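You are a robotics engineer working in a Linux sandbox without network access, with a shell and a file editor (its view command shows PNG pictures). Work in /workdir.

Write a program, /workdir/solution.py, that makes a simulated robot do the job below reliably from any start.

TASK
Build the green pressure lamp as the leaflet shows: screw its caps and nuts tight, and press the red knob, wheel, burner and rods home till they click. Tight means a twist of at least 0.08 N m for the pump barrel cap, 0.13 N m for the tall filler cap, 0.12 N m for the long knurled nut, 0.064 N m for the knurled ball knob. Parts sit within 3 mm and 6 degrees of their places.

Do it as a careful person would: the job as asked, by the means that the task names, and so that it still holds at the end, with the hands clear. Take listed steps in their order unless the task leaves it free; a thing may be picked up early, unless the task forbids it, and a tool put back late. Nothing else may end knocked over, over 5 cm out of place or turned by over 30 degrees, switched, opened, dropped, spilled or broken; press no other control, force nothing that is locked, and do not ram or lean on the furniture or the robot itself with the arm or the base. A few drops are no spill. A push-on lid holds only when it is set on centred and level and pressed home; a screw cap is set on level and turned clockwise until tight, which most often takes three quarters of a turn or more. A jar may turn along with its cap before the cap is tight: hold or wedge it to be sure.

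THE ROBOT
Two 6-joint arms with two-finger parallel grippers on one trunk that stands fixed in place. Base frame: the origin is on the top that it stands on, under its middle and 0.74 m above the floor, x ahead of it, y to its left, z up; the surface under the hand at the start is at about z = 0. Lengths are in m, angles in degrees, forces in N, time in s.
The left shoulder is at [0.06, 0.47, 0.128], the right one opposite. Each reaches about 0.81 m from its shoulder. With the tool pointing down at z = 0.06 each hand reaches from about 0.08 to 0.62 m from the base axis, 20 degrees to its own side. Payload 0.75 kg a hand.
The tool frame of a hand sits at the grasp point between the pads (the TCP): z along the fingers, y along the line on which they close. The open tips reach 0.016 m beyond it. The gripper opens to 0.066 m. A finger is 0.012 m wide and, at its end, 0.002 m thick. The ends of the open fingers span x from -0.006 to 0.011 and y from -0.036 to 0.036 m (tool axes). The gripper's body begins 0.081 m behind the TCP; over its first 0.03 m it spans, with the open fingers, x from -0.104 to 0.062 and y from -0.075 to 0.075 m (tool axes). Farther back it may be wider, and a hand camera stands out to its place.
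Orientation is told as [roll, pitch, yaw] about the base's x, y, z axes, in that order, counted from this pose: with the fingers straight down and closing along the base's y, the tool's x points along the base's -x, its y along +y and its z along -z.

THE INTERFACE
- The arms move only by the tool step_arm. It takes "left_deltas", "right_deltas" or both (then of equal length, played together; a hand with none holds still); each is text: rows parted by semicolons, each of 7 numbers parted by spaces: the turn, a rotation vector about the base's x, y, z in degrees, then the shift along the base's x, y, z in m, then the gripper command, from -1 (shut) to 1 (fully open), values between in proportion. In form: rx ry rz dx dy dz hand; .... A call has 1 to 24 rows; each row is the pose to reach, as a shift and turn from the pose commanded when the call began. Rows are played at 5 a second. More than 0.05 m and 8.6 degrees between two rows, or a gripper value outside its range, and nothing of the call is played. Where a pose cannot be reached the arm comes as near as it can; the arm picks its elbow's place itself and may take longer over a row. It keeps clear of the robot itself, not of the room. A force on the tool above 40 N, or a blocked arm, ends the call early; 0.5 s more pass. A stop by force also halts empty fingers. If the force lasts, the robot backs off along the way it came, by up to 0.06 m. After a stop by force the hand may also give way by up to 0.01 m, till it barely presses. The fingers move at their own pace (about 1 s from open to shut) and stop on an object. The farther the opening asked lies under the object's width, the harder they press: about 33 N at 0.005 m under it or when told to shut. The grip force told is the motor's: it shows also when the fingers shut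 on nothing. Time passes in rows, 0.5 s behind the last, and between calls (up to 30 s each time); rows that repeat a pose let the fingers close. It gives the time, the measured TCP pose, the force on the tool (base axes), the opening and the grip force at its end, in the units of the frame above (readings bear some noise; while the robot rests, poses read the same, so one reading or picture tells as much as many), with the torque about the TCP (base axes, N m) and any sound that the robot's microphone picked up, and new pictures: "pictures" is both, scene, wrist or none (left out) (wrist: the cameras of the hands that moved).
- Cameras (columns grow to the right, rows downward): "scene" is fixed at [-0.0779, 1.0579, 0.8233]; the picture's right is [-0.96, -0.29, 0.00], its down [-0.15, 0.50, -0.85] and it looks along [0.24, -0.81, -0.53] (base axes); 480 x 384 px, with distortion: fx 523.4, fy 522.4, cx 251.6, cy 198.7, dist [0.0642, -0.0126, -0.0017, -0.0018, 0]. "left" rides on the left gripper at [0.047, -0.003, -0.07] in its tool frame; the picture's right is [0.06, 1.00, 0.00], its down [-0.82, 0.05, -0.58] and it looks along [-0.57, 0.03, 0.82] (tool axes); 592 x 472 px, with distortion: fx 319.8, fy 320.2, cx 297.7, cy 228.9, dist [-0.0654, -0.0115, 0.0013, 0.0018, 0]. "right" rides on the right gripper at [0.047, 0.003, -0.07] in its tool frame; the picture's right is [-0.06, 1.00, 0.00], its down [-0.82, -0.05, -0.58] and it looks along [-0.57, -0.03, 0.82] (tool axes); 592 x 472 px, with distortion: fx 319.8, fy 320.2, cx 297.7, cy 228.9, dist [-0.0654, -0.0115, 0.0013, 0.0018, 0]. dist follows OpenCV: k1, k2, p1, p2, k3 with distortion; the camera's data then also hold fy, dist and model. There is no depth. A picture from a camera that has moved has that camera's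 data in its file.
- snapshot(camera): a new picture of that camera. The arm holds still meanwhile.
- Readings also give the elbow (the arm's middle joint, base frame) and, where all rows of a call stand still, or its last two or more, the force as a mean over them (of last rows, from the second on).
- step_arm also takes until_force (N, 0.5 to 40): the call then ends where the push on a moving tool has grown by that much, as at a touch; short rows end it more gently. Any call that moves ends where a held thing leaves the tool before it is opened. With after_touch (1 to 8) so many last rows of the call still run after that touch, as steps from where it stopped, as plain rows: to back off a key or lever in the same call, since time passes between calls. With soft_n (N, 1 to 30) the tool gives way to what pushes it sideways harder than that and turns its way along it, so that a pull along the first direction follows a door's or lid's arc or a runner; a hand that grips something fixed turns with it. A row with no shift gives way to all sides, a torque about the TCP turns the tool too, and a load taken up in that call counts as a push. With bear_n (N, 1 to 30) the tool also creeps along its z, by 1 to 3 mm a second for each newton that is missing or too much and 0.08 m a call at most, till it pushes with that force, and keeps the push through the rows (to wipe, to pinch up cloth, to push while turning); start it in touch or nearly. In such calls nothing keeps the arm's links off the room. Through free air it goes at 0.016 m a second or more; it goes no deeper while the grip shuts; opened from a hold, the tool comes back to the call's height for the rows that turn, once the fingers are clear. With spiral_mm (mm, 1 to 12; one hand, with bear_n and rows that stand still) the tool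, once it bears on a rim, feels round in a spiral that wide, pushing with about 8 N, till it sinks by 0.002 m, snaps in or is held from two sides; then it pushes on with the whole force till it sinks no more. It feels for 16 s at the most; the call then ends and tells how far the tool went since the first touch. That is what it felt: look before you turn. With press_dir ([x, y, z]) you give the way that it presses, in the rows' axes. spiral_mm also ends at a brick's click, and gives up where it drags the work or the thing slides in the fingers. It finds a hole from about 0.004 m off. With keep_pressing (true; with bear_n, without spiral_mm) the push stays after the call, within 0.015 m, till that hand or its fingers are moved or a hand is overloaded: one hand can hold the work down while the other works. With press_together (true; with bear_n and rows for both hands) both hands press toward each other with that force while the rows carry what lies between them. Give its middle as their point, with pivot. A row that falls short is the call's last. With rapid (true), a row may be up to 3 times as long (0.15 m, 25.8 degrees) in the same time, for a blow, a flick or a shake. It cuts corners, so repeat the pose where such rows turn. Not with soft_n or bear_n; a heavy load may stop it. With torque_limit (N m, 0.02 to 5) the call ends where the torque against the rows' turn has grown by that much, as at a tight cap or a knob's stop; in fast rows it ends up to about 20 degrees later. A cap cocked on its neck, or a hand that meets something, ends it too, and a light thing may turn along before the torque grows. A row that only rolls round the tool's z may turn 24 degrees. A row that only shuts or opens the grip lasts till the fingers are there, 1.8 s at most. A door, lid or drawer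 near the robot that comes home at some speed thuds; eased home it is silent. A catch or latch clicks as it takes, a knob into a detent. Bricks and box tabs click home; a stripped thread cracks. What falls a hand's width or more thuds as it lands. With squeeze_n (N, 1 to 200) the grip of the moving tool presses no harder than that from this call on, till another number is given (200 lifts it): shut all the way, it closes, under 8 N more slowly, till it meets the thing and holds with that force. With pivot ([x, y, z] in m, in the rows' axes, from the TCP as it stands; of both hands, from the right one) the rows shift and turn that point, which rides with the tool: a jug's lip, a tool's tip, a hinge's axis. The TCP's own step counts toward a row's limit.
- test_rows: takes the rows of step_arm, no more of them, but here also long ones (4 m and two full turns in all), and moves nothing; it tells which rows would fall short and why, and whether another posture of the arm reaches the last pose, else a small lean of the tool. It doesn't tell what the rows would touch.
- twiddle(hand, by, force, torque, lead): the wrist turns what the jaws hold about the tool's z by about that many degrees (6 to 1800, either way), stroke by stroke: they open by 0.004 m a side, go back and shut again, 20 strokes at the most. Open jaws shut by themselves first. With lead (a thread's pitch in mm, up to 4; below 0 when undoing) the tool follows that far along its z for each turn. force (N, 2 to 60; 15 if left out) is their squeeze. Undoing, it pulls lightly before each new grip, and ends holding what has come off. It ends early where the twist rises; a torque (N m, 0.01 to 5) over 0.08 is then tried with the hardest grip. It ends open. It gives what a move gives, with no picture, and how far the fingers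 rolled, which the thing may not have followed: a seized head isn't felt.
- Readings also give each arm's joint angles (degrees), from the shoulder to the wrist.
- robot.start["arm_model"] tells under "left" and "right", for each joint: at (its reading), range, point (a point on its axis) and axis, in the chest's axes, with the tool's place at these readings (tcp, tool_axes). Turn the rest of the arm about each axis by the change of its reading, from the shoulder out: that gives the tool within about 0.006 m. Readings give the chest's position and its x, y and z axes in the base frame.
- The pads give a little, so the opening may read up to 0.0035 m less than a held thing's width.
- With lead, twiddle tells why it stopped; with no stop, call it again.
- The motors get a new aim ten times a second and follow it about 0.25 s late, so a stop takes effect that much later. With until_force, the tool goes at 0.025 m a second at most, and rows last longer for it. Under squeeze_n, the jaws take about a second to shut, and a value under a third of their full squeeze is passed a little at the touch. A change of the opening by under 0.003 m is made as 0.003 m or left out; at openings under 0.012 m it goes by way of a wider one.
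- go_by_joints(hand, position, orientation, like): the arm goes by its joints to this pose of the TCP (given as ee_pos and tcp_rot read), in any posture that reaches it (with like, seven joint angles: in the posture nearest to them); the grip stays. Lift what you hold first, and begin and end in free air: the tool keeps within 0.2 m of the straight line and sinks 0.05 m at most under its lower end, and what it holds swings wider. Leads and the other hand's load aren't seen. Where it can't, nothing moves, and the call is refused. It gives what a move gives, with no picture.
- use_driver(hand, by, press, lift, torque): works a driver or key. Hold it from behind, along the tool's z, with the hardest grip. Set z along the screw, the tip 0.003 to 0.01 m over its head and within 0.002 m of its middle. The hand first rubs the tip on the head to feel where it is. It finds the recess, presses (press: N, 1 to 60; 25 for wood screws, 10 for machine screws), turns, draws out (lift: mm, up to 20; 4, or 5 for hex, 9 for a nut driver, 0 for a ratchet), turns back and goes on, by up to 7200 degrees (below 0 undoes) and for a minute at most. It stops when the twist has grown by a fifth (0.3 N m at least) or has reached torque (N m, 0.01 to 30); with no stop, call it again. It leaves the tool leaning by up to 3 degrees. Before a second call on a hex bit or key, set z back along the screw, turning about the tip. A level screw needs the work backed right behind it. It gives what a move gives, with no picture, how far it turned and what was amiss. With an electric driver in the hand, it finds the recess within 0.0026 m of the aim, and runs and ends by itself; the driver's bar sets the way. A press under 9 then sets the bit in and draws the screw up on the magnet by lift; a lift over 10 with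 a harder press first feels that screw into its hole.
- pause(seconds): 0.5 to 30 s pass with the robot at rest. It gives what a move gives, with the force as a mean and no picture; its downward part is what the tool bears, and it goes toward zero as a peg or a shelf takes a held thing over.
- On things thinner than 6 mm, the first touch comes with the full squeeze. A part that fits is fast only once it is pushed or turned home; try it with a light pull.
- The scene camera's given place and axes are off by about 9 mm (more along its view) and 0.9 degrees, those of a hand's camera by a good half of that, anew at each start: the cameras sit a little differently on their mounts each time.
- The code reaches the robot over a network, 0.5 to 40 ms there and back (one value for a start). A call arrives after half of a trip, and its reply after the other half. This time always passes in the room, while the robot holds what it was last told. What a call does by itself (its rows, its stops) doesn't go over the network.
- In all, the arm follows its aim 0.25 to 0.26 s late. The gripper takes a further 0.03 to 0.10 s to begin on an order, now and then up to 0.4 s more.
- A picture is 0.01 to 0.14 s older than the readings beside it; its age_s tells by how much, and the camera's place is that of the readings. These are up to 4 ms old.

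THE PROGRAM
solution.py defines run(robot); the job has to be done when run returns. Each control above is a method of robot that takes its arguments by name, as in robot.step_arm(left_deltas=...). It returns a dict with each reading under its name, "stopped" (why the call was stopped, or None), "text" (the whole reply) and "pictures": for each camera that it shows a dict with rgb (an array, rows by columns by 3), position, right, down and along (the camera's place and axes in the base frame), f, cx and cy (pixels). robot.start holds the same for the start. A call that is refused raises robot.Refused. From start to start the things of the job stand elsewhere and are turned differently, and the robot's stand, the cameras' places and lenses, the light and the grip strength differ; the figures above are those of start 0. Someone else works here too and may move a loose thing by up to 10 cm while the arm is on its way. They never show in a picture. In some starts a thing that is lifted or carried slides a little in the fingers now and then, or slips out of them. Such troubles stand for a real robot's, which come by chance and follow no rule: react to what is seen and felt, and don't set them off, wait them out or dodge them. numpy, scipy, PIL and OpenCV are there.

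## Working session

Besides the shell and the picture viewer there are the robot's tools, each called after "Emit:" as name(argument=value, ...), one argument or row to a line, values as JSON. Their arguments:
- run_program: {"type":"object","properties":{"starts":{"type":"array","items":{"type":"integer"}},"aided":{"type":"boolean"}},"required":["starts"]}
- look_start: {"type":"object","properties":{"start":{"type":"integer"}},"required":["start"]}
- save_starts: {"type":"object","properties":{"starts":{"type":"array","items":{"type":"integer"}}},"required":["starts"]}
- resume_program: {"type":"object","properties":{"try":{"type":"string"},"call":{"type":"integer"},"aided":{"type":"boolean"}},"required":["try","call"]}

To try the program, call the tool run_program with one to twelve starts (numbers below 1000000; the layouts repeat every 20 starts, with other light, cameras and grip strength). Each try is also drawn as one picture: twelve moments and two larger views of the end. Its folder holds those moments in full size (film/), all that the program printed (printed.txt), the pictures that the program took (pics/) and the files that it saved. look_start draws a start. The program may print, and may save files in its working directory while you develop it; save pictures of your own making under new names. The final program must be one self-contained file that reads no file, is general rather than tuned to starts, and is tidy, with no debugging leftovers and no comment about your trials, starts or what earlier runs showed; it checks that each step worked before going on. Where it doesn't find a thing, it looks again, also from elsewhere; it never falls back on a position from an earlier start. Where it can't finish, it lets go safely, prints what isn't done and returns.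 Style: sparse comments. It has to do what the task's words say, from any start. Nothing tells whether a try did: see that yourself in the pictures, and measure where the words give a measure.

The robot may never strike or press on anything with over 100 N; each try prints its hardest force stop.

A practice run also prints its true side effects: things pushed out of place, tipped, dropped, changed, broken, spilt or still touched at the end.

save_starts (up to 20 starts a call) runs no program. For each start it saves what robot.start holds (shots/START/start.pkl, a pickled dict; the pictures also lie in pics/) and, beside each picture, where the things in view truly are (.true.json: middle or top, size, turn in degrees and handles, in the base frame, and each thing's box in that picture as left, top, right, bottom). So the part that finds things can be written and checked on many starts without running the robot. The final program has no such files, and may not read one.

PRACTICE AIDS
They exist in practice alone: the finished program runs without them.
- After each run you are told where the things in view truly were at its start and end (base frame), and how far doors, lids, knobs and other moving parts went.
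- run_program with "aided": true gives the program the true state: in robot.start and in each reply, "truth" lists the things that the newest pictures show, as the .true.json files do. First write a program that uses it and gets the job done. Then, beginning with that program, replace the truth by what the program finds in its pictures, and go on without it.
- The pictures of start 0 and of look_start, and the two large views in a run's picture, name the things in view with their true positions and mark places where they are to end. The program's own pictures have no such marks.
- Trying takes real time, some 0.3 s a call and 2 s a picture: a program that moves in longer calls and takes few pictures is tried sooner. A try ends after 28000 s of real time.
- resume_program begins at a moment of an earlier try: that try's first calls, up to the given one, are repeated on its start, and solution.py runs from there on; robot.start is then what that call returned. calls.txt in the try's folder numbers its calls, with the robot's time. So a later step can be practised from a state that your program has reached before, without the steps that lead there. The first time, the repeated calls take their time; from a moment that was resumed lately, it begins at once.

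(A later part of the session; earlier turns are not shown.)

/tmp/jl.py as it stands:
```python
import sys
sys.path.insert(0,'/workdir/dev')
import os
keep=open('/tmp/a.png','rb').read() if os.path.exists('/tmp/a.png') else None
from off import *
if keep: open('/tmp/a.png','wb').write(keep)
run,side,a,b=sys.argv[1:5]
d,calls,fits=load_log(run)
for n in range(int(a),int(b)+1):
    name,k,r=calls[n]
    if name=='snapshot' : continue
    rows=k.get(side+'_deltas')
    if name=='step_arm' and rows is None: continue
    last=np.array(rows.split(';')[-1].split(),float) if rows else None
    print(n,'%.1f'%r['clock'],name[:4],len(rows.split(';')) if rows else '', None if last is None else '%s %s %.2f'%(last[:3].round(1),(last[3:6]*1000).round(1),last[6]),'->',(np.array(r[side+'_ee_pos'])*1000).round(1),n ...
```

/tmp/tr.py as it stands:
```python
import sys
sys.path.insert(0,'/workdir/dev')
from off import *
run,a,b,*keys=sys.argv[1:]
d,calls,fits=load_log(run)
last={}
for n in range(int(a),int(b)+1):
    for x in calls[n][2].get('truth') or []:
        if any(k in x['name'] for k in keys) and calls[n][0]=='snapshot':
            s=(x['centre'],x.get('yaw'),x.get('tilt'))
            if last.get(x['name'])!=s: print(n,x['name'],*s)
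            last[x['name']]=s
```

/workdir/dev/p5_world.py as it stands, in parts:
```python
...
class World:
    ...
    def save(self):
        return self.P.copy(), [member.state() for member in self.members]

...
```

```bash
cd /workdir/dev; R=018 /tmp/seg 93 "filler cap" | grep -vE "creep|  fit" | tail -42 | cut -c1-210; python /tmp/tr.py 018_start93 600 700 filler wheel knob| cut -c1-120 | tail -40
```

```text
613/625      turn True 180.0 179.1 [ 3.98 59.26 96.48] [0.2 1.7 0. ] twist -0.03 lag 0.78 op 30.1 [(22.0, 0.095)]
617/627    observe filler cap True (3.7 58.9 83.9|1.4 0.1 -64.5) local (0.2 58.2 71.6|1.4 -0.0 -61.3)
617/627    stroke False borne 0.00 (0.2 58.2 71.6|1.4 -0.0 -61.3) tank (0.0 0.8 12.3|-0.0 0.1 -3.3) [(22.0, 0.094)]
618/630      turn True 0.0 -0.3 [ 3.91 59.03 96.98] [-1.5  2.6 -1.4] twist -0.06 lag -0.72 op 35.2 [(22.0, 0.094)]
622/633    gripped opening 30.1 [ 4.3 -6.4  3.1]
623/636      turn True 180.0 179.3 [ 2.22 60.07 95.82] [-3.7  4.3  0. ] twist -0.07 lag 0.52 op 30.1 [(-161.0, 0.095)]
627/638    observe filler cap True (3.0 59.8 83.1|1.6 -0.6 -64.2) local (0.4 58.1 70.9|1.7 -0.7 -61.5)
627/638    stroke False borne 0.00 (0.4 58.1 70.9|1.7 -0.7 -61.5) tank (-0.4 1.7 12.3|-0.0 0.1 -2.7) [(-162.0, 0.094)]
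628/641      turn True 0.0 -0.1 [ 2.02 59.22 95.72] [-0.4  0.7 -1.2] twist -0.06 lag -0.69 op 34.9 [(-162.0, 0.094)]
630/642    gripped opening 30.1 [-0.2  1.  -0.6]
631/646      turn True 180.0 179.5 [ 3.04 59.99 95.44] [ 0.6 -0.4 -0.7] twist -0.03 lag 0.46 op 29.1 [(11.0, 0.093)]
635/648    observe filler cap True (5.4 59.1 82.4|1.8 -0.7 -65.0) local (0.6 58.2 70.2|1.9 -0.7 -61.4)
635/648    stroke False borne 0.00 (0.6 58.2 70.2|1.9 -0.7 -61.4) tank (1.0 1.0 12.3|-0.0 0.1 -3.7) [(10.0, 0.093)]
636/651      turn True 0.0 0.1 [ 2.3  58.89 95.77] [ 4.2 -6.5  2.2] twist -0.05 lag -0.71 op 35.2 [(32.0, 0.093)]
641/655    gripped opening 29.8 [ 1.5 -1.   0.3]
642/659      turn True 64.0 63.6 [ 3.18 60.49 94.18] [-0.7  1.2  0.5] twist -0.03 lag 0.26 op 28.8 [(-26.0, 0.093)]
643/664      turn True 128.0 127.1 [ 3.94 60.93 94.96] [-0.2 -0.3 -0.9] twist -0.00 lag 0.70 op 28.8 [(-88.0, 0.094)]
644/667      turn True 180.0 179.3 [ 3.91 61.82 95.14] [0.5 0.1 0.6] twist 0.00 lag 0.52 op 28.8 [(-141.0, 0.094)]
648/669    observe filler cap True (3.6 60.7 81.5|1.6 -0.4 -63.9) local (0.4 58.2 69.3|1.7 -0.4 -61.4)
648/669    stroke False borne 0.00 (0.4 58.2 69.3|1.7 -0.4 -61.4) tank (0.5 2.5 12.3|-0.0 0.1 -2.6) [(-141.0, 0.092)]
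649/672      turn True 0.0 -0.6 [ 3.08 60.52 95.43] [ 1.6 -2.1 -0.5] twist -0.08 lag -0.25 op 34.9 [(-141.0, 0.092)]
653/675    gripped opening 29.8 [ 4.6 -5.8  2.2]
654/677    >> step_arm stopped in row 7 (left hand): the torque grew by the amount asked; the commanded pose is now the measured one stopped in row 7 (left hand): the torque grew by the amount asked; the comman
654/677      turn False 21.0 21.0 [ 2.81 60.27 95.3 ] [-0.1  0.4  0. ] twist -0.22 lag -0.05 op 29.4 [(-161.0, 0.092)]
656/679      turn True 22.3 20.9 [ 2.72 60.46 95.35] [ 3.8 -5.9  9.5] twist 0.11 lag 1.48 op 29.4 [(-161.0, 0.092)]
657/679      turn True 23.8 22.2 [ 2.69 60.39 95.25] [ 5.4 -7.6 11.1] twist 0.07 lag 1.74 op 29.4 [(-162.0, 0.092)]
658/680      turn True 25.3 24.0 [ 2.71 60.4  94.93] [  8.1 -11.1  11.4] twist 0.07 lag 1.39 op 29.4 [(-162.0, 0.092)]
659/681      turn True 26.8 25.7 [ 1.98 61.59 95.28] [ 1.9 -1.   3. ] twist 0.02 lag 1.20 op 28.8 [(-163.0, 0.092)]
660/682      turn True 28.3 26.9 [ 1.74 61.58 95.22] [ 0.1 -0.8  3.7] twist 0.13 lag 1.54 op 28.8 [(-164.0, 0.092)]
661/682      turn True 29.8 28.1 [ 1.64 61.48 95.23] [ 0.9 -2.2  3.5] twist 0.15 lag 1.84 op 28.8 [(-165.0, 0.092)]
662/683      turn True 31.3 29.8 [ 1.44 61.07 95.25] [ 1.9 -2.5  4.6] twist 0.17 lag 1.64 op 28.8 [(-166.0, 0.092)]
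663/684      turn True 32.8 31.1 [ 1.34 60.59 94.78] [ 5.2 -8.1  8. ] twist 0.20 lag 1.85 op 28.8 [(-167.0, 0.092)]
664/684      turn True 34.3 32.7 [ 1.15 60.06 94.83] [ 4.9 -8.3  8.7] twist 0.19 lag 1.74 op 28.8 [(-169.0, 0.092)]
665/685      turn True 35.8 34.4 [ 1.01 59.51 94.95] [-1.4  1.7 -0.4] twist 0.22 lag 1.54 op 28.8 [(-170.0, 0.092)]
666/686      turn True 37.3 35.6 [ 0.9  59.59 94.97] [ 1.  -3.   4.3] twist 0.30 lag 1.87 op 28.8 [(-171.0, 0.092)]
670/688    spin tank 0 0.51 at0 0.45
670/688    observe filler cap True (3.7 58.4 81.0|0.7 -0.3 -68.6) local (0.6 58.1 68.8|0.7 -0.3 -61.2)
670/688    stroke True borne 0.26 (0.6 58.1 68.8|0.7 -0.3 -61.2) tank (-4.5 0.9 12.3|-0.0 0.1 -7.4) [(-170.0, 0.094)]
673/691    spin tank 0 0.12 at0 0.06
673/691    observe filler cap False (3.7 58.4 81.0|0.7 -0.3 -68.6) local (0.6 58.1 68.8|0.7 -0.3 -61.2)
673/691 RESULT filler cap True 173s (0.6 58.1 68.8|0.7 -0.3 -61.2) []
673/691 CHECKPOINT filler cap
605 red pump knob [0.357, -0.088, 0.106] 117.0 0
605 tall filler cap [0.364, 0.028, 0.095] -157.0 0
605 black valve handwheel [0.302, -0.026, 0.095] 128.0 0
616 red pump knob [0.357, -0.087, 0.106] 118.0 0
616 tall filler cap [0.363, 0.029, 0.094] 22.0 0
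626 red pump knob [0.357, -0.086, 0.106] 119.0 0
626 tall filler cap [0.362, 0.03, 0.094] -162.0 0
626 black valve handwheel [0.302, -0.026, 0.095] 129.0 0
634 red pump knob [0.357, -0.087, 0.106] 118.0 0
634 tall filler cap [0.365, 0.029, 0.093] 10.0 0
634 black valve handwheel [0.303, -0.025, 0.095] 128.0 0
647 red pump knob [0.358, -0.085, 0.106] 117.0 0
647 tall filler cap [0.363, 0.03, 0.092] -141.0 0
647 black valve handwheel [0.303, -0.025, 0.095] 129.0 0
669 red pump knob [0.348, -0.087, 0.106] 113.0 1
669 tall filler cap [0.362, 0.028, 0.093] -170.0 1
669 black valve handwheel [0.297, -0.023, 0.095] 125.0 1
670 tall filler cap [0.362, 0.028, 0.094] -170.0 1
672 red pump knob [0.366, -0.079, 0.109] 117.0 5
672 tall filler cap [0.367, 0.037, 0.102] -165.0 5
672 black valve handwheel [0.308, -0.019, 0.105] 130.0 5
673 red pump knob [0.365, -0.079, 0.108] 117.0 5
673 black valve handwheel [0.307, -0.019, 0.104] 130.0 5
679 red pump knob [0.363, -0.08, 0.108] 117.0 5
679 tall filler cap [0.366, 0.036, 0.102] -165.0 5
679 black valve handwheel [0.306, -0.02, 0.103] 130.0 5
```

```bash
cd /workdir/dev; python /tmp/jl.py 018_start93 left 645 676 | cut -c1-220
```

```text
645 667.7 step 1 [0.1 0.  0.8] [0.5 1.6 0.5] -1.00 -> [366.1  31.5 103.5] [ 57.3  36.9  58.9  -6.1  81.9 -80.1] [-0.5  0.5 -0.6] op 28.8 
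646 668.7 step 1 [0. 0. 0.] [0. 0. 0.] 0.06 -> [366.2  31.5 103.5] [ 57.3  36.9  58.9  -6.1  81.9 -80.1] [-0.6 -0.2 -0.4] op 34.9 
649 671.7 step 9 [-23.9   0.9 178.4] [0. 0. 0.] 0.06 -> [366.   31.2 103.8] [57.4 36.9 58.9 -6.1 81.9 99.9] [ 1.6 -2.1 -0.5] op 34.9 
650 672.5 step 1 [-0.2  0.2  0.8] [-0.7 -0.4 -0.1] 0.06 -> [366.   31.3 103.7] [ 57.4  36.9  58.9  -6.1  81.8 100.7] [ 3.  -4.2  1.3] op 34.9 
651 673.2 step 1 [-0.1  0.1  0. ] [-0.4 -0.2 -0. ] 0.06 -> [365.8  31.2 103.7] [ 57.4  36.8  58.9  -6.1  81.8 100.9] [ 3.7 -5.   2.3] op 34.9 
652 673.9 step 1 [ 0.1 -0.4 -0. ] [0.7 0.2 0.4] 0.06 -> [365.7  31.2 103.7] [ 57.4  36.8  58.9  -6.1  81.8 100.9] [ 3.  -5.6  1.7] op 34.9 
653 674.9 step 1 [0. 0. 0.] [0. 0. 0.] -1.00 -> [365.8  31.1 103.7] [ 57.4  36.8  59.   -6.1  81.8 100.9] [ 4.6 -5.8  2.2] op 29.8 
654 677.1 step 17 [  8.6  -0.4 -63.4] [0. 0. 0.] -1.00 -> [365.8  30.8 103.7] [57.5 36.8 59.1 -6.2 81.6 79.9] [-0.1  0.4  0. ] op 29.4 stopped in row 7 (left hand): 
655 677.8 step 1 [1.  1.1 0. ] [ -2.7   2.2 -10.2] -1.00 -> [365.8  30.9 103.7] [57.4 36.7 59.1 -6.2 81.6 80.1] [ 4.4 -5.2 10.3] op 29.4 
656 678.6 step 1 [ 0.1  0.1 -1.5] [0. 0. 0.] -1.00 -> [365.7  31.  103.7] [57.4 36.7 59.1 -6.1 81.6 79.9] [ 3.8 -5.9  9.5] op 29.4 
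657 679.3 step 1 [ 0.1  0.1 -1.5] [0. 0. 0.] -1.00 -> [365.7  30.9 103.6] [57.4 36.7 59.2 -6.1 81.6 78.7] [ 5.4 -7.6 11.1] op 29.4 
658 680.0 step 1 [ 0.1  0.1 -1.5] [0. 0. 0.] -1.00 -> [365.7  30.9 103.3] [57.4 36.7 59.3 -6.1 81.4 76.8] [  8.1 -11.1  11.4] op 29.4 
659 680.8 step 1 [ 0.1  0.1 -1.5] [0. 0. 0.] -1.00 -> [365.   32.1 103.7] [57.4 36.7 59.3 -6.1 81.7 75.1] [ 1.9 -1.   3. ] op 28.8 
660 681.5 step 1 [ 0.1  0.1 -1.5] [0. 0. 0.] -1.00 -> [364.8  32.1 103.6] [57.4 36.7 59.3 -6.  81.8 74. ] [ 0.1 -0.8  3.7] op 28.8 
661 682.2 step 1 [ 0.1  0.1 -1.5] [0. 0. 0.] -1.00 -> [364.7  32.  103.6] [57.4 36.7 59.3 -6.  81.8 72.8] [ 0.9 -2.2  3.5] op 28.8 
662 683.0 step 1 [ 0.1  0.1 -1.5] [0. 0. 0.] -1.00 -> [364.5  31.6 103.6] [57.4 36.7 59.3 -5.9 81.7 71.1] [ 1.9 -2.5  4.6] op 28.8 
663 683.7 step 1 [ 0.1  0.1 -1.5] [0. 0. 0.] -1.00 -> [364.4  31.1 103.1] [57.4 36.7 59.3 -5.8 81.6 69.8] [ 5.2 -8.1  8. ] op 28.8 
664 684.4 step 1 [ 0.1  0.1 -1.5] [0. 0. 0.] -1.00 -> [364.2  30.6 103.1] [57.4 36.7 59.3 -5.7 81.5 68.2] [ 4.9 -8.3  8.7] op 28.8 
665 685.1 step 1 [ 0.1  0.1 -1.5] [0. 0. 0.] -1.00 -> [364.1  30.  103.2] [57.4 36.7 59.3 -5.6 81.5 66.5] [-1.4  1.7 -0.4] op 28.8 
666 686.1 step 1 [ 0.1  0.1 -1.5] [0. 0. 0.] -1.00 -> [364.   30.1 103.2] [57.4 36.7 59.3 -5.5 81.5 65.3] [ 1.  -3.   4.3] op 28.8 
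667 686.8 step 1 [-3.3 -1.4  2. ] [ 1.8 -4.6 25.9] -1.00 -> [364.1  30.1 103.1] [57.3 36.7 59.2 -5.4 81.5 65.7] [-1.9  1.8 -7. ] op 28.8 
668 687.7 step 1 [0. 0. 0.] [0. 0. 0.] 0.06 -> [364.3  30.1 103.5] [57.2 36.7 59.2 -5.1 81.6 65.8] [-1.3  2.7 -7.2] op 34.6 
671 690.9 step 5 [-1.3 -0.7  0.3] [-0.4  0.7 44.5] 0.06 -> [365.5  28.2 146.5] [57.2 35.7 52.8 -5.  87.7 65.4] [ 0.5 -0.4 -3.1] op 34.6 
675 699.4 go_b  None -> [365.7  27.8 150.5] [57.2 35.3 52.6 -5.  87.6 65.4] [ 3.2 -4.5 -0.8] op 34.6 
676 700.5 step 1 [0. 0. 0.] [0. 0. 0.] -0.70 -> [365.7  27.8 151.2] [57.2 35.3 52.6 -5.  87.7 65.4] [ 2.8 -2.9 -1.6] op 9.3 
```

```bash
cd /workdir/dev; ls ../runs/018_start93/pics | grep -E "^0*(669|670|672|673)" ; python - <<'E'
from PIL import Image
import glob
fs=[f for n in (647,669,670,672,673,679) for f in sorted(glob.glob(f'/workdir/runs/018_start93/pics/*{n}_*.png'))]
print(fs)
ims=[Image.open(f).convert('RGB') for f in fs][:6]
W=Image.new('RGB',(592*3,472*2))
for i,m in enumerate(ims): W.paste(m,((i%3)*592,(i//3)*472))
W.save('/tmp/a.png')
E
grep -n "board\|CLEAT\|cleat" p2_models.py p5_world.py | head -20; grep -n "'tank'\|filler" p2_models.py
```

```text
673_right.json
673_right.png
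['/workdir/runs/018_start93/pics/1647_left.png', '/workdir/runs/018_start93/pics/1672_right.png', '/workdir/runs/018_start93/pics/1673_left.png', '/workdir/runs/018_start93/pics/673_right.png']
p2_models.py:4:# The board's frame: z = 0 on the table, the tank's seat at x = y = 0. A part's frame sits at its foot.
p2_models.py:25:    'board': [box(WOOD, $bx, 0, 11.5, BOARD_TOP, $bl, $bw),
p5_world.py:52:        self.board = Thing('board', SHAPES['board'])
p5_world.py:54:        self.things = {'board': self.board}
p5_world.py:83:        """Allows for the board having slid."""
p5_world.py:113:        """Allows for the tank having turned and slid between its cleats, its parts on it, and the board with it."""
32:    'tank': [Lathe(GREEN, [($tR, 0), ($tR, $tz1), ($tR2, $tz2), ($tR3, $tz3), ($sR, $tz4), ($sR, $sz), (0, $sz)]),
43:    'filler cap': can(BRASS, $fc_R, $fc_h),
75:PARTS = ('plunger', 'pump cap', 'knob', 'strainer', 'wheel', 'filler cap', 'collar', 'plate', 'baffle', 'generator',
84:         **dict.fromkeys(('pump cap', 'knob', 'strainer', 'wheel', 'filler cap', 'nut', 'ball'), ((-235, -410), (120, 20)))}
```

```bash
cd /workdir/dev; ls ../runs/018_start93/pics | sed 's/_.*//' | sort -n | uniq | awk '$1>560 && $1<760' | tr '\n' ' '; sed -n 20,48p p2_models.py; grep -E '"(tR|tz1|tR2|tz2|cl|cw|ch|cr|fc_R|fc_h|c[a-z]_?[a-zA-Z]*)"' params.json | tr -d '\n'; sed -n 105,125p p5_world.py
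```

```text
568 569 572 573 577 578 582 583 591 592 612 613 621 623 640 641 651 652 663 664 673 674 681 682 695 696 718 719 721 722 728 730 741 742 746 747 751 752 756 757 def bore(stuff, radius, height, x, y):
    return Lathe(stuff, [(radius, height), (radius, 0)], (x, y, 0))


SHAPES = {
    'board': [box(WOOD, $bx, 0, 11.5, BOARD_TOP, $bl, $bw),
              *holder(*BURNER_RACK, $bb_r), *holder(-10, -255, $gb_r), *holder(-10, -315, $pb_r),
              *holder(*STRAINER_RACK, $sb_r), *[shape for at in ROD_RACK for shape in holder(*at, $rb_r)],
              Lathe(BLOCK, [($peg_r, 12), ($peg_r, $peg_z), (0, $peg_z)], (*PEG, 0)),
              *[box(BLOCK, *$cl_d * heading(a * DEG)[:2], 12, $cl_z, $cl_w, $cl_l, a) for a in (0, $cl_a, -$cl_a)],
              *[box(BLOCK, x, y + side * apart, 12, 22, length, $rail_w) for side in (-1, 1) for x, y, apart, length
                in ((110, 330, $rail_y, $rail_l), (110, 175, $rail_py, $rail_pl), (-55, 262, $rail_by, $rail_bl))]],
    'tank': [Lathe(GREEN, [($tR, 0), ($tR, $tz1), ($tR2, $tz2), ($tR3, $tz3), ($sR, $tz4), ($sR, $sz), (0, $sz)]),
             tube($ct_R, $ct_r, $ct_z, 0, 0), tube($st_R, $st_r, $st_z, -27, 0),
             tube($fn_R, $fn_r, $fn_z, 0, 58), tube($pn_R, $pn_r, $pn_z, 0, -58),
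             Lathe(BRASS, [($v_R, 56), ($v_R, $v_z), ($v_r, $v_z, STEEL), ($v_r, $v_z2), (0, $v_z2)], (-58, 0, 0))],
    'plunger': [Lathe(ANY, [(0, 0), ($pg_R, 0), ($pg_R, $pg_c), ($pg_r, $pg_c, STEEL), ($pg_r, $pg_z0, BRASS),
                            ($pg_F, $pg_z0), ($pg_F, $pg_z1), ($pg_r, $pg_z1, STEEL), ($pg_r, $pg_h), (0, $pg_h)])],
    'pump cap': can(BRASS, $pc_R, $pc_h, $pc_r),
    'knob': can(RED, $rk_R, $rk_h),
    'strainer': [Lathe(BRASS, [(0, 0), ($sn_b, 0), ($sn_b, $sn_z), ($sn_R, $sn_z), ($sn_R, $sn_h),
                               ($sn_r, $sn_h, ANY), (0, $sn_h)])],
    'wheel': can(DARK, $wh_R, $wh_h),
    'filler cap': can(BRASS, $fc_R, $fc_h),
    'collar': [Lathe(ANY, [($co_r, 0), ($co_R, 0), ($co_R, $co_h, STEEL), ($co_r, $co_h, ANY), ($co_r, 0)])],
    'plate': [Lathe(MATT, [($pl_c, 0), ($pl_R, 0), ($pl_R, $pl_t), ($pl_Ro, $pl_t), ($pl_Ro, $pl_h), ($pl_Ri, $pl_h),
                            ($pl_Ri, $pl_t), ($pl_c, $pl_t), ($pl_c, 0)], holes=[(-27, 0, $pl_s)]),
              bore(MATT, $pl_s, $pl_t, -27, 0),
              *[Lathe(MATT, [($bo_R, $pl_t), ($bo_R, $bo_h), ($bo_r, $bo_h, ANY), (0, $bo_h)], (*at, 0))
"cl_a": 120.0,"cl_d": 87.33,"cl_l": 34.64,"cl_w": 14.58,"cl_z": 25.2,"co_R": 40.09,"co_h": 45.76,"co_r": 38.2,"ct_R": 8.79,"ct_r": 5.94,"ct_z": 123.12,"fc_R": 14.49,"fc_h": 21.15,"tR": 78.1,"tR2": 77.22,"tz1": 52.0,"tz2": 57.58,        for member in self.members:
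            member.correct(member.state(), (gain @ miss)[member.slot])
        self.P = self.P - gain @ H @ self.P

    def blur(self, thing, cov):
        self.P[thing.slot, thing.slot] += cov

    def jostle(self, shift):
        """Allows for the tank having turned and slid between its cleats, its parts on it, and the board with it."""
        tank, *parts = self.stack(self.things['tank'])
        self.blur(tank, spread([shift, shift, 0], [0, 0, shift]))
        for part in parts:
            self.blur(part, spread(0, [0, 0, 0.4 * shift * (len(part.shapes) > 1)]))
        self.loosen(0.3 * shift, 0.05 * shift)

    def save(self):
        return self.P.copy(), [member.state() for member in self.members]

    def load(self, saved):
        self.P = saved[0].copy()
        for member, state in zip(self.members, saved[1]):
```

View /workdir/runs/018_start93/pics/673_right.png

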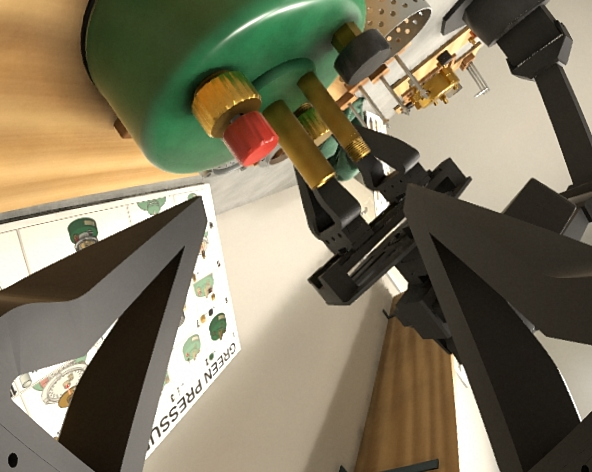

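```bash
cd /workdir/dev; sed -n 1,100p p7_plan.py
```

```text
# ---------------------------------------------------------------- planning

LEAFLET = np.array([(0.255 + 0.65 * z, y, z) for y in np.arange(-0.2, 0.221, 0.03) for z in np.arange(0, 0.25, 0.03)])
HOUSING = [(0, 0, 0.082), *itertools.product((-0.055, 0.055), (-0.055, 0.055), (0.04,))]
HAND_CLOUD = np.vstack([hull.cloud(15 * MM) for hull in HAND])
STRAIN = np.array([1.0, 1.0, 0.8, 0.5, 0.4, 0.25])
REST = np.array([-20, -15, 75, 0, 105, 0]) * DEG
WIDE = 15 * MM


def floor(P):
    """The height of the board, of the table, or of the clutter that may lie at the board's ends."""
    x, y = P[..., 0], np.abs(P[..., 1])
    return np.where(y > 0.45, 0.08, np.where((np.abs(x - 0.03) < 0.162) & (y < 0.413), BOARD_TOP * MM, 0))


def strain(Q):
    """How near the joints are to their limits, from 0 upward; infinite beyond them."""
    room = np.nan_to_num(np.minimum(Q - LIMITS[0], LIMITS[1] - Q), nan=-1)
    stretch = 5 * np.exp(-np.abs(Q[..., 2] - LIMITS[0, 2]) / (13 * DEG))
    return np.where(room.min(-1) > 0, np.exp(-np.abs(room) / (10 * DEG)).sum(-1) + stretch, np.inf)


def between(A, B, pitch=4 * MM):
    """Poses along the straight line from A to B."""
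    d = gap(B, A)
    return np.array([nudge(A, d * s) for s in np.linspace(0, 1, 2 + int(max(norm(d[:3]), 0.1 * norm(d[3:])) / pitch))])


class Room:
    """What one arm has to keep clear of, as points with radii."""

    def __init__(self, arm, skip=(), close=(), postures=()):
        """The things in close may be come near to; postures are those that the other arm is going to take."""
        self.arm, other, world = arm, arm.other, arm.world
        foot = apply(arm.base, -arm.shoulder)
        groups = [(LEAFLET, 0.02), (np.linspace(foot, foot + 0.7 * Z, 24), 0.055)]
        groups += [(apply(a.base, np.linspace((x, y, -0.1), (x, y, 0), 6)), radius)
                   for a in (arm, other) for x, y, radius in HOUSING]
        groups += [(apply(t.T, t.cloud), 0) for t in world.things.values() if t not in (*skip, *close, arm.held)]
        groups += [(apply(step.place.pose(world), world.kit[step.name].cloud), 0) for step in STEPS
                   if step.name in world.last_seen and step.name not in world.things]
        for q in [other.q] * (other not in skip) + [q for q in postures if np.isfinite(q).all()]:
            T, joints = other.posed(q)
            groups += [(apply(T, HAND_CLOUD), 0.01), *[(apply(T @ t.local, t.cloud[::2]), 0.003) for t in other.fingers],
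                       (np.linspace(joints[1:3], joints[2:4], 12).reshape(-1, 3), 0.055)]
        self.strict = sum(len(points) for points, _ in groups)
        groups += [(apply(t.T, t.cloud), 0) for t in close]
        self.points = np.vstack([points for points, _ in groups]).astype(np.float32)
        self.radii = np.concatenate([np.full(len(points), radius) for points, radius in groups])
        self.tree = cKDTree(self.points)

    def margins(self, Q, opening, load=None):
        """How far the hand and its load (points in the tool's axes) stay clear at each posture."""
        margins = np.full(len(Q), -1.0)
        valid = np.flatnonzero(np.isfinite(strain(Q)))
        for k in np.array_split(valid, len(valid) // 24 + 1) if len(valid) else ():
            margins[k] = self.measure(*self.arm.posed(Q[k]), opening, load)
        return margins

    def measure(self, T, joints, opening, load):
        t, R = T[:, None, :3, 3], T[:, :3, :3]
        corners = np.vstack([h.corners for h in HAND] +
                            [h.corners + side * Y * opening / 2 for side in (-1, 1) for h in FINGERS[side]])
        corners = corners @ R.swapaxes(1, 2) + t
        out = corners[..., 2] - floor(corners)
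        out[:, -32:] += 4 * MM * (out[:, -32:] > 1.2 * MM) * (self.strict < len(self.points))
        out = np.minimum(out.min(1), 0.04)
        out = np.minimum.reduce([out, joints[:, 2, 1] + 0.53, joints[:, 3, 2] - 0.07, 0.21 - joints[:, 3, 0]])
        near = np.flatnonzero(((self.points > corners.min((0, 1)) - 0.08) & (self.points < corners.max((0, 1)) + 0.08)).all(1))
        local = (self.points[near] - t.astype(np.float32)) @ R.astype(np.float32)
        local[..., 1] = np.abs(local[..., 1])
        pose, k = np.nonzero((np.abs(local + np.float32([0.02, 0, 0.11])) < np.float32([0.15, 0.13, 0.17])).all(2))
        p, k = local[pose, k], near[k]
        far = np.minimum.reduce([(hull.planes[:, :3] @ (p - shift).T + hull.planes[:, 3:]).max(0) - spare
                                 for hulls, shift, spare in ((HAND, 0, 3 * MM), (FINGERS[1], Y * opening / 2, 0))
                                 for hull in hulls]) - self.radii[k]
        np.minimum.at(out, pose, far + 5 * MM * (k >= self.strict) * (far > 0.7 * MM))
        links = np.linspace(joints[:, 2], joints[:, 3], 6, axis=1)
        groups = [(links, 0.045)] + ([] if load is None else [(load @ R.swapaxes(1, 2) + t, 0)])
        for points, radius in groups:
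            far, k = self.tree.query(points, distance_upper_bound=radius + 0.05)
            far = np.minimum(far - self.radii[k % len(self.radii)], points[..., 2] - floor(points))
            out = np.minimum(out, far.min(1) - radius)
        return out

    def route(self, goal, opening, wide=WIDE):
        """A clear joint path from where the arm is: two random trees grow until they meet, then corners are cut."""
        arm = self.arm
        load = None if arm.held is None else apply(arm.held.local, arm.held.outline)
        ends = np.array([arm.q, goal]).clip(LIMITS[0] + 1e-3, LIMITS[1] - 1e-3)
        tight, tips = np.maximum(self.margins(ends, opening, load), -10 * MM), arm.posed(ends)[0][:, :3, 3]
        if not (np.abs(ends[1] - goal).max() < 3 * DEG and tight[1] > -1 * MM):
            raise Trouble(f'the {arm.side} arm has no room where it is to go')

        def leg(a, b):
            """The straight way from a toward b, as far as it is clear; near the ends it may be as tight as they are."""
            Q = np.linspace(a, b, 2 + int(norm((b - a) * [0.7, 0.7, 0.5, 0.3, 0.3, 0.12]) / 0.008))
```

```bash
cd /workdir/dev; cat p6_find.py | sed -n 120,204p; for s in 84 89 103; do echo == $s; R=018 /tmp/seg $s ring | grep -vE "creep|  fit" | head -24 | cut -c1-200; done
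```

```text
        ground = np.r_[(grid + level[:, None] * Z)[top < 0.06], (grid + top[:, None] * Z)[(top > 0.06) & fallen]]
        for R in attitudes(part, fallen):
            centre[2] = ((part.middle - part.cloud) @ R[2]).max()
            shifts = ground[clutter.query(centre + ground, distance_upper_bound=5 * MM)[0] > 5 * MM]
            if stuff in (BRASS, GREEN, RED, DARK):
                marks = (centre + shifts)[:, None] + min(4 * MM, centre[2] / 3) * np.array([X, -X, Y, -Y])
                shifts = shifts[sum(chart.tint(stuff, marks).mean(1) for chart in charts) > 0.3]
            if len(shifts):
                thing = part.at(frame(centre - R @ part.middle, R))
                edge, colour, seen = sum(chart.scores(thing, shifts) for chart in charts)
                score = (edge + 0.25 * colour) / (seen + 0.3 * seen.max() + 20)
                for _ in range(3):
                    k = score.argmax()
                    rough.append((score[k], centre + shifts[k], shifted(thing.local, shifts[k])))
                    score[norm(shifts - shifts[k], axis=1) < 15 * MM] = -9
    chosen = []
    for score, place, T in sorted(rough, key=lambda r: -r[0]):
        near = [other for at, other in chosen if norm(place - at) < 10 * MM]
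        new = all(T[:3, 2] @ other[:3, 2] < 0.8 for other in near) and len(near) < 1 + 2 * fallen
        if len(chosen) < 5 + 9 * fallen and score > 0 and new:
            chosen.append((place, T))
    loose = spread([3, 3, 2 + 2 * fallen], 10 if part.name == 'burner' else [3 + 3 * fallen, 3 + 3 * fallen, 8])
    ghosts = [part.at(T) for T in (*extra, *[T for _, T in chosen])]
    return [(*polish(ghost, [chart.view for chart in charts], known, loose), ghost.local) for ghost in ghosts]


def enough(part):
    """The share of a part's edges that has to match. Any straight edge looks much like a thin part that lies."""
    if part.name in LARGE:
        return 0.33 if part.name == 'burner' else 0.45
    return 0.55 if part.sizes.max() > 30 * MM and abs(part.T[2, 2]) < 0.3 else 0.45


def find(world, zones, views, fallen=False, extra=()):
    """Enters the parts that the pictures show in their zones; the best match has first claim to a spot."""
    known, options = list(world.things.values()), []
    charts = [Chart(view, known) for view in views if view.placed]
    for name, zone in zones.items() if charts else ():
        middle = np.r_[np.mean(zone, 0) * MM, 0]
        near = sorted(charts, key=lambda chart: norm(chart.view.T[:3, 3] + 0.2 * chart.view.T[:3, 2] - middle))
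        likely = [*extra, HOMES[name]] if name in HOMES else extra
        for share, count, T in candidates(world.kit[name], near[:4 if name in LARGE or fallen else 9], known, zone,
                                          fallen, likely):
            merit = share * count / (count + 6) - enough(world.kit[name].at(T))
            options.append((merit + 0.015 * (T[2, 2] - 1) * fallen, name, T))
    say('  find', ' '.join('%s %.2f %s' % (name, merit, pose(T)) for merit, name, T in sorted(options, key=lambda o: -o[0])[:3]))  #D
    for merit, name, T in sorted(options, key=lambda option: -option[0]):
        others = cKDTree(np.vstack([apply(t.T, t.cloud) for t in world.things.values()][1:]))
        crowded = (others.query(apply(T, world.kit[name].outline))[0] < 3 * MM).mean() > (0.5 if fallen else 0.2)
        if merit > 0 and name not in world.things and not crowded:
            world.put(name, T, spread(1, 3))


def track(views, part, near, far):
    """Fits one part to pictures. It is taken to have moved far only where that explains them clearly better.
    Returns whether it was seen."""
    world, need = views[0].arm.world, enough(part)
    before = world.save()
    best, most = before, max(need - 0.15, 0.26)
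    for cov, handicap in ((near, 0.0), (0.2 * far, 0.08), (far, 0.13)):
        world.load(before)
        world.blur(part, cov)
        share = world.fit(views, world.stack(part)) - handicap
        if share > most:
            best, most = world.save(), share
        if most > need + 0.15:
            break
    world.load(best)
    return best is not before


def spin(views, part, limit):
    """Turns a part about its axis, with all that stands on it, to where it clearly best matches the pictures."""
    world, start, scores = views[0].arm.world, part.local, {}
    for angle in range(-limit, limit + 1, 2):
        part.local, hits = start @ spot(0, 0, 0, angle), []
        for view in views:
            edges = Edges(view, world.stack(part), [*world.things.values(), *view.hands], 4.0)
            turning = np.abs((np.cross(part.T[:3, 2], edges.P - part.T[:3, 3]) * edges.push).sum(1)) > 0.15 / DEG
            if turning.any():
                offsets, merit = crossings(view, edges, 4)
                hits += list((merit * np.exp(-0.5 * (offsets / 1.5) ** 2)).max(1)[turning])
        scores[angle] = sum(hits) / (len(hits) + 15) + 0.06 * (angle == 0)
    part.local = start @ spot(0, 0, 0, max(scores, key=scores.get))
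    say('   spin', part.name, max(scores, key=scores.get), '%.2f at0 %.2f' % (max(scores.values()), scores[0] - 0.06))  #D
== 84
1759/1664   plan ring left to tank (0.0 0.0 209.0|0.0 0.0 0.0) cost 6.5 = 1.8 + 4.7 lean 50 turn 15>285 [-63.  19.  74. -14.  37.  16.] total 6.5
1759/1664   watch 57 best 1.18 own 0.25 far 0.21 slope 38
1777/1687    at grasp (1.0 0.6 0.7|-0.2 -0.6 0.1)
1778/1688    gripped opening 1.8 [ 2.7 -2.2  5.1]
1781/1690    observe ring True (105.0 329.8 54.3|-0.1 -0.4 1.7) local (13.3 52.2 14.6|15.4 -129.4 -7.5)
1785/1697    observe ring True (-6.0 -1.3 296.8|-0.1 0.9 -87.8) local (13.4 52.1 15.0|15.6 -129.2 -7.9)
1790/1700    observe ring True (-5.6 -0.4 292.3|0.1 -0.3 -87.0) local (13.4 52.1 15.0|15.6 -129.2 -7.9)
1794/1702    observe ring True (-5.7 0.6 286.1|-0.1 0.4 -87.3) local (13.4 52.1 14.8|15.4 -129.2 -7.7)
1798/1705    gate 0 (-6.4 0.1 283.6|-0.2 0.2 -87.3) off [-0.71 -0.08  1.21]
1800/1706    down (-6.3 -0.5 279.8|-0.2 0.2 -87.3) short 0.4 [ 4.  -8.6  2.5]
1815/1719    observe ring True (-6.9 -2.2 231.5|1.3 -0.1 -86.8) local (13.1 52.2 15.0|15.6 -129.0 -7.6)
1822/1723    observe ring True (-6.8 -2.4 228.2|0.5 0.1 -87.3) local (13.0 52.2 15.2|15.7 -128.9 -7.6)
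1823/1724    gate 1 (-7.1 -2.5 227.3|0.3 0.1 -87.2) off [ 0.09 -0.06  2.18]
1826/1726    down (-6.5 -1.5 221.9|-0.1 0.2 -86.9) short 0.6 [ 4.4 -7.4  1.8]
1831/1729    observe ring True (-6.9 -1.1 219.5|0.2 -0.0 -82.9) local (-1.2 -1.1 207.2|0.3 -0.1 -85.7)
1834/1734   inspect ring [0.54] [800.] [0.27] best 0.54 lead 9.27 (-6.8 -1.4 219.9|0.2 0.2 -82.8)
1837/1738   inspect ring [0.5] [1592.] [0.23] best 0.50 lead 9.23 (-7.0 -1.1 219.4|0.2 -0.3 -82.9)
1837/1738    spin ring 0 0.53 at0 0.47
1837/1738 TROUBLE no grasp serves for the ring 
1842/1747   inspect ring [0.54] [815.] [0.27] best 0.54 lead 9.27 (-6.9 -1.3 219.9|0.2 0.1 -82.9)
1845/1749   inspect ring [0.5] [1606.] [0.23] best 0.50 lead 9.23 (-7.0 -1.1 219.7|0.2 -0.2 -83.0)
1845/1749    spin ring 0 0.56 at0 0.50
1845/1749 TROUBLE no grasp serves for the ring 
1850/1758   inspect ring [0.54] [813.] [0.27] best 0.54 lead 9.27 (-6.9 -1.6 220.1|0.2 0.1 -83.0)
== 89
1745/1679   plan ring left to tank (0.0 0.0 209.0|0.0 0.0 0.0) cost 4.8 = 0.9 + 3.9 lean -30 turn 15>105 [ -61.   16.   71.  -20.   69. -141.] total 4.8
1745/1679   watch 55 best 0.95 own 0.13 far 0.21 slope 26
1761/1699    at grasp (-0.7 0.1 0.8|0.4 0.3 -0.2)
1762/1700    gripped opening 2.4 [ 2.7 -1.2  3.8]
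1765/1702    observe ring True (111.1 329.7 57.3|-0.6 0.3 0.3) local (-2.2 -52.3 18.3|-19.6 148.7 -4.6)
1770/1711    observe ring True (0.6 3.3 297.4|8.5 -3.7 66.8) local (-8.2 -51.9 18.5|-18.2 140.9 -9.1)
1775/1714    observe ring True (0.0 -2.2 291.6|0.5 0.3 67.3) local (-8.4 -51.8 18.8|-18.1 140.8 -9.6)
1780/1716    observe ring True (-0.4 -1.3 287.5|0.3 -0.5 67.5) local (-8.4 -51.8 18.7|-18.1 140.7 -9.6)
1784/1720    gate 0 (-0.3 -2.1 285.1|0.0 -0.5 67.7) off [ 0.24 -0.03  1.63]
1788/1722    down (-0.3 -2.2 280.9|-0.0 0.6 67.6) short 0.3 [ 4.5 -8.1  4. ]
1801/1733    observe ring True (-0.6 -3.0 231.3|0.3 0.4 66.8) local (-8.4 -51.8 18.7|-18.2 140.7 -9.4)
1806/1736    observe ring True (0.2 -2.3 227.9|-0.1 0.3 67.2) local (-8.4 -51.8 18.7|-18.3 140.6 -9.4)
1810/1739    gate 1 (-1.1 -2.6 226.4|-0.2 0.3 67.0) off [-0.63 -0.06  2.09]
1814/1742    down (-0.4 -3.2 222.4|-0.7 0.9 67.1) short 1.1 [ 4.4 -8.   2.6]
1819/1746    observe ring True (0.2 -3.6 219.6|0.3 -0.0 73.4) local (1.3 -1.0 207.4|0.2 -0.1 96.2)
1822/1749   inspect ring [0.46] [793.] [0.19] best 0.46 lead 9.19 (0.2 -3.5 219.6|0.3 -0.2 73.5)
1825/1755   inspect ring [0.48] [1562.] [0.21] best 0.48 lead 9.21 (0.2 -3.5 219.5|-0.1 0.1 73.4)
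1825/1755    spin ring 0 0.49 at0 0.43
1825/1755 TROUBLE no grasp serves for the ring 
1830/1764   inspect ring [0.48] [792.] [0.21] best 0.48 lead 9.21 (0.1 -3.5 219.6|0.4 -0.3 76.5)
1833/1766   inspect ring [0.5] [1579.] [0.23] best 0.50 lead 9.23 (0.2 -3.6 219.6|-0.1 0.0 73.4)
1833/1766    spin ring 0 0.50 at0 0.44
1833/1766 TROUBLE no grasp serves for the ring 
1838/1774   inspect ring [0.49] [791.] [0.22] best 0.49 lead 9.22 (0.2 -3.4 219.7|0.3 -0.3 73.5)
== 103
1598/1532   plan ring left to tank (0.0 0.0 209.0|0.0 0.0 0.0) cost 4.8 = 1.0 + 3.8 lean -30 turn 255>75 [ -57.   17.   70.  -29.   74. -121.] total 4.8
1598/1532   watch 63 best 1.00 own 0.19 far 0.21 slope 26
1613/1551    at grasp (-0.9 -0.1 2.1|-0.6 0.5 0.2)
1614/1552    gripped opening 2.3 [ 3.4 -2.7  7.8]
1617/1554    observe ring True (110.9 330.9 61.0|0.4 2.0 -2.9) local (1.0 -52.3 17.4|123.3 100.2 36.2)
1622/1564    observe ring True (-2.1 1.0 300.5|-1.0 -0.3 173.4) local (1.5 -52.5 16.7|123.4 100.7 37.1)
1627/1566    observe ring True (-3.3 1.6 291.2|0.6 0.5 173.2) local (1.5 -52.5 16.7|123.4 100.7 37.2)
1632/1568    observe ring True (-2.9 1.6 286.6|0.1 -0.6 174.1) local (1.5 -52.5 16.5|123.5 100.7 37.1)
1635/1571    gate 0 (-2.7 2.1 285.1|-0.3 -1.0 174.2) off [0.04 0.11 2.4 ]
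1638/1573    down (-2.0 1.1 276.4|-0.2 -1.4 174.0) short -3.3 [  8.1 -11.3   5.5]
1651/1583    observe ring True (-2.2 0.8 232.1|0.4 0.6 173.6) local (1.5 -52.5 16.7|123.4 100.8 37.2)
1656/1586    observe ring True (-2.2 0.8 228.6|0.3 0.8 173.6) local (1.5 -52.5 16.7|123.5 100.8 37.2)
1660/1589    gate 1 (-2.3 1.2 226.5|0.5 0.9 173.7) off [-0.25  0.55  2.04]
1662/1590    down (-1.6 0.5 222.0|0.3 1.1 173.7) short 0.8 [ 5.4 -8.6  2.9]
1667/1594    observe ring True (-1.2 0.8 212.8|-2.8 2.4 174.9) local (1.2 -1.2 200.6|3.2 -2.2 -178.8)
1670/1597   inspect ring [0.58] [812.] [0.31] best 0.58 lead 9.31 (-1.5 0.3 212.9|-2.7 2.5 174.8)
1675/1606   inspect ring [0.53] [1602.] [0.26] best 0.53 lead 9.26 (-1.2 0.8 212.4|-2.9 2.4 174.8)
1675/1606    spin ring 0 0.49 at0 0.43
1675/1606 TROUBLE no grasp serves for the ring 
1680/1615   inspect ring [0.57] [812.] [0.3] best 0.57 lead 9.30 (-1.5 0.3 212.8|-2.7 2.5 174.8)
1683/1616   inspect ring [0.53] [1611.] [0.26] best 0.53 lead 9.26 (-1.3 0.8 212.2|-3.0 2.4 174.8)
1683/1616    spin ring 0 0.53 at0 0.47
1683/1616 TROUBLE no grasp serves for the ring 
1688/1625   inspect ring [0.57] [811.] [0.3] best 0.57 lead 9.30 (-1.5 0.3 212.9|-2.7 2.4 174.9)
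```

```bash
cd /workdir/dev; cat off.py | head -70; sed -n 48,72p p2_models.py; grep -oE '"(ri|rg|tr)_[a-zA-Z0-9]*": [-0-9.]+' params.json | tr '\n' ' '; ls ../runs/018_start84/pics | wc -l; grep -c snapshot ../runs/018_start84/calls.txt
```

```text
import pickle,json,sys,os,time,glob
sys.path.insert(0,'/workdir/dev')
import build
say=truly=lambda *a:None
def pose(T): return '(%.1f %.1f %.1f|%.1f %.1f %.1f)' % (*T[:3, 3] / MM, *rotvec(T[:3, :3]) / DEG)
exec(build.source())
from sheet import sheet
if os.path.exists('/tmp/a.png'): os.remove('/tmp/a.png')
np.set_printoptions(precision=2,suppress=True,linewidth=200)
class Fake:
    class Refused(Exception): pass
    def __init__(s,start): s.start=start;s.now=start
    def step_arm(s,**k): return s.now
    def snapshot(s,camera): return s.now
def draw(view,E,k=1,crop=None,col=(255,0,255),gam=.8):
    im=(255*(view.rgb[:,:,::-1].clip(0,255)/255)**gam).astype(np.uint8)
    im=cv2.resize(im,None,fx=k,fy=k,interpolation=cv2.INTER_CUBIC)
    if E is not None:
        u,v=view.pixels(E.uv)
        for a,b in zip((u+.5)*k-.5,(v+.5)*k-.5): cv2.circle(im,(int(a*16),int(b*16)),int(11 if k<3 else 18),col,-1,cv2.LINE_AA,4)
    if crop is not None:
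        c=np.array(view.pixels(view.project(np.array([crop[0]]))))[:,0]*k; h=crop[1]
        im=cv2.getRectSubPix(im,(2*h,2*h),(float(c[0]),float(c[1])))
    return im[::-1,::-1]
NAMES={'leather-cupped plunger':'plunger','fuel strainer':'strainer','perforated collar':'collar','burner plate':'plate','brass heat baffle':'baffle','straight generator':'generator','clean glass globe':'globe','frame top ring':'ring','green enamel hood':'hood','pump barrel cap':'pump cap','red pump knob':'knob','tall filler cap':'filler cap','black valve handwheel':'wheel','long knurled nut':'nut','twin-mantle burner':'burner','frame rod':'rod'}
def truth_of(st):
    o={}
    for f in glob.glob(f'/workdir/shots/{st%20}/pics/*.true.json'):
        j=json.load(open(f))
        for t in (j if isinstance(j,list) else j.get('things',j.get('truth'))): o[NAMES.get(t['name'],t['name'])]=t
    return o
def origin(tr): return np.array([tr['plate']['centre'][0]-.110,tr['plate']['centre'][1]-.175,0])
def load_log(run):
    d=glob.glob(f'/workdir/runs/{run}')[0];f=open(d+'/log.pkl','rb');L=[]
    try:
        while 1: L.append(pickle.load(f))
    except (EOFError,pickle.UnpicklingError): pass
    calls={};fits={};n=0
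    for a,b,c in L:
        if a=='start': calls[0]=('start',{},c)
        elif a=='fit': fits.setdefault(b,[]).append(c)
        elif a!='note' and not isinstance(c,str): n+=1;calls[n]=(a,b,c)
    return d,calls,fits
def pic(d,calls,n,cam=None):
    P=calls[n][2]['pictures'];cam=cam or list(P)[0]
    k=sum(cam in calls[i][2]['pictures'] for i in range(n))
    F=sorted(glob.glob(f'{d}/pics/*_{cam}.png'),key=lambda f:int(os.path.basename(f).split('_')[0]))
    return {**P[cam],'rgb':cv2.imread(F[k])[:,:,::-1]}
def logged_view(d,calls,fits,n,k=-1):
    f=fits[n][k];v=View(pic(d,calls,n),f['T'],(4.78,.235,-.415));v.n=n;v.side=f['side']
    v.things={m:Thing(m,SHAPES[m.rstrip(' 1234')],T) for m,T in f['things'].items()}
    v.fingers=[Thing('finger',FINGERS[s],T@frame(s*Y*o/2)) for T,o in f['hand'].values() for s in(-1,1)]
    v.scene=[*v.things.values(),*v.fingers];v.fitted=f['fitted'];return v
def show(items,cols=3,k=1,crop=None,only=None,plain=False):
    ims=[];lab=[]
    for run,ns in items:
        d,calls,fits=load_log(run)
        for n in ns:
            if n in fits:
                v=logged_view(d,calls,fits,n);th=[t for t in v.scene if only is None or t.name in only]
                c=None if crop is None else ((apply(v.things[crop[0]].T,np.array(crop[1])*MM) if isinstance(crop[0],str) else np.array(crop[1])*MM),crop[2])
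                if plain: ims.append(draw(v,None,k,c));lab.append(n)
                ims.append(draw(v,Edges(v,th,v.scene,4),k,c))
            else: ims.append(pic(d,calls,n)['rgb'][::-1,::-1,::-1])
            lab.append(f'{run[-3:]} {n}')
    sheet(ims,cols,labels=lab)
class Replay:
    class Refused(Exception): pass
    def __init__(s,run):
        s.d,s.calls,s.fits=load_log(run);s.n=0;s.start=s.calls[0][2]
              *[Lathe(MATT, [($bo_R, $pl_t), ($bo_R, $bo_h), ($bo_r, $bo_h, ANY), (0, $bo_h)], (*at, 0))
                for at in BOSSES]],
    'baffle': [Lathe(BRASS, [($bf_Ri, 0), ($bf_R, 0), ($bf_R, $bf_t), ($bf_Ro, $bf_z2), ($bf_Ro, $bf_h),
                             ($bf_Ri, $bf_h), ($bf_Ri, 0)], holes=[(-27, 0, $bf_s)]),
               bore(BRASS, $bf_s, $bf_z3, -27, 0)],
    'generator': [Lathe(BRASS, [(0, 0), ($ge_r, 0), ($ge_r, $ge_z0), ($ge_R, $ge_z0), ($ge_R, $ge_z1), ($ge_r, $ge_z1),
                                ($ge_r, $ge_z2), ($ge_t, $ge_h), (0, $ge_h)])],
    'nut': [Lathe(BRASS, [(0, 0, HOLE), ($nu_b, 0, BRASS), ($nu_R, 0), ($nu_R, $nu_h), ($nu_r, $nu_h, HOLE), (0, $nu_h)])],
    'burner': [Lathe(BRASS, [(0, 0), ($bu_r0, 0), ($bu_r0, $bu_z0), ($bu_R, $bu_z0), ($bu_R, $bu_z1), ($bu_r, $bu_z1),
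                             ($bu_r, $bu_zb + 2)]),
               Lathe(STEEL, [($bu_sr, $bu_zt - 2), ($bu_sr, $bu_h), (0, $bu_h)]),
               box(BRASS, $bu_x, 0, $bu_zb, $bu_zt, $bu_l, $bu_w),
               Lathe(BRASS, [(0, -$bu_ce), ($bu_cr, -$bu_ce), ($bu_cr, $bu_ce), (0, $bu_ce)], (0, 0, $bu_cz), Y),
               Lathe(BRASS, [(0, $bu_sz), ($bu_sR, $bu_sz), ($bu_sR, $bu_zb + 1)], (-27, 0, 0)),
               *[Lathe(WHITE, [(0, $bu_m0), (5, $bu_m1), ($bu_m2, $bu_m3), ($bu_mr, 56), ($bu_m4, 69), ($bu_m5, 75),
                               ($bu_cr, $bu_m6, BRASS), ($bu_cr, $bu_cz)], (0, side * $bu_cy, 0)) for side in (-1, 1)]],
    'rod': [Lathe(STEEL, [(0, 0), ($ro_r, 0), ($ro_r, $ro_zc), ($ro_R, $ro_z0), ($ro_R, $ro_z1), ($ro_r2, $ro_z1),
                          ($ro_r2, $ro_z2), ($ro_t, $ro_h), (0, $ro_h)])],
    'globe': [Lathe(GLASS, [($gl_r, 0), ($gl_R, 0), ($gl_R, $gl_h), ($gl_r, $gl_h), ($gl_r, 0)])],
    'ring': [Lathe(MATT, [($rg_Ri, 0), ($rg_R, 0), ($rg_R, $rg_t), ($rg_Ro, $rg_t), ($rg_Ro, $rg_h), ($rg_Ri, $rg_h),
                           ($rg_Ri, 0)], holes=[(*at, $rg_r) for at in BOSSES]),
             *[bore(MATT, $rg_r, $rg_t, *at) for at in BOSSES]],
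    'hood': [Lathe(GREEN, [(0, 0), ($hd_f, 0), ($hd_f, $hd_z0), ($hd_R, $hd_z0), ($hd_R, $hd_z1), ($hd_r1, $hd_z2), ($hd_r1, $hd_z3),
                           ($hd_r2, $hd_z3), ($hd_r2, $hd_z4), ($hd_r3, $hd_h), ($hd_r, $hd_h, HOLE), (0, $hd_h)])],
    'ball': [Lathe(BRASS, [(0, 0, HOLE), (3, 0, BRASS), ($ba_b, 0), ($ba_b, $ba_z0), ($ba_R0, $ba_z1), ($ba_R, $ba_z2), ($ba_R, $ba_z3),
"rg_R": 66.94 "rg_Ri": 50.79 "rg_Ro": 52.88 "rg_h": 9.79 "rg_r": 3.3 "rg_t": 2.71 862
428
```

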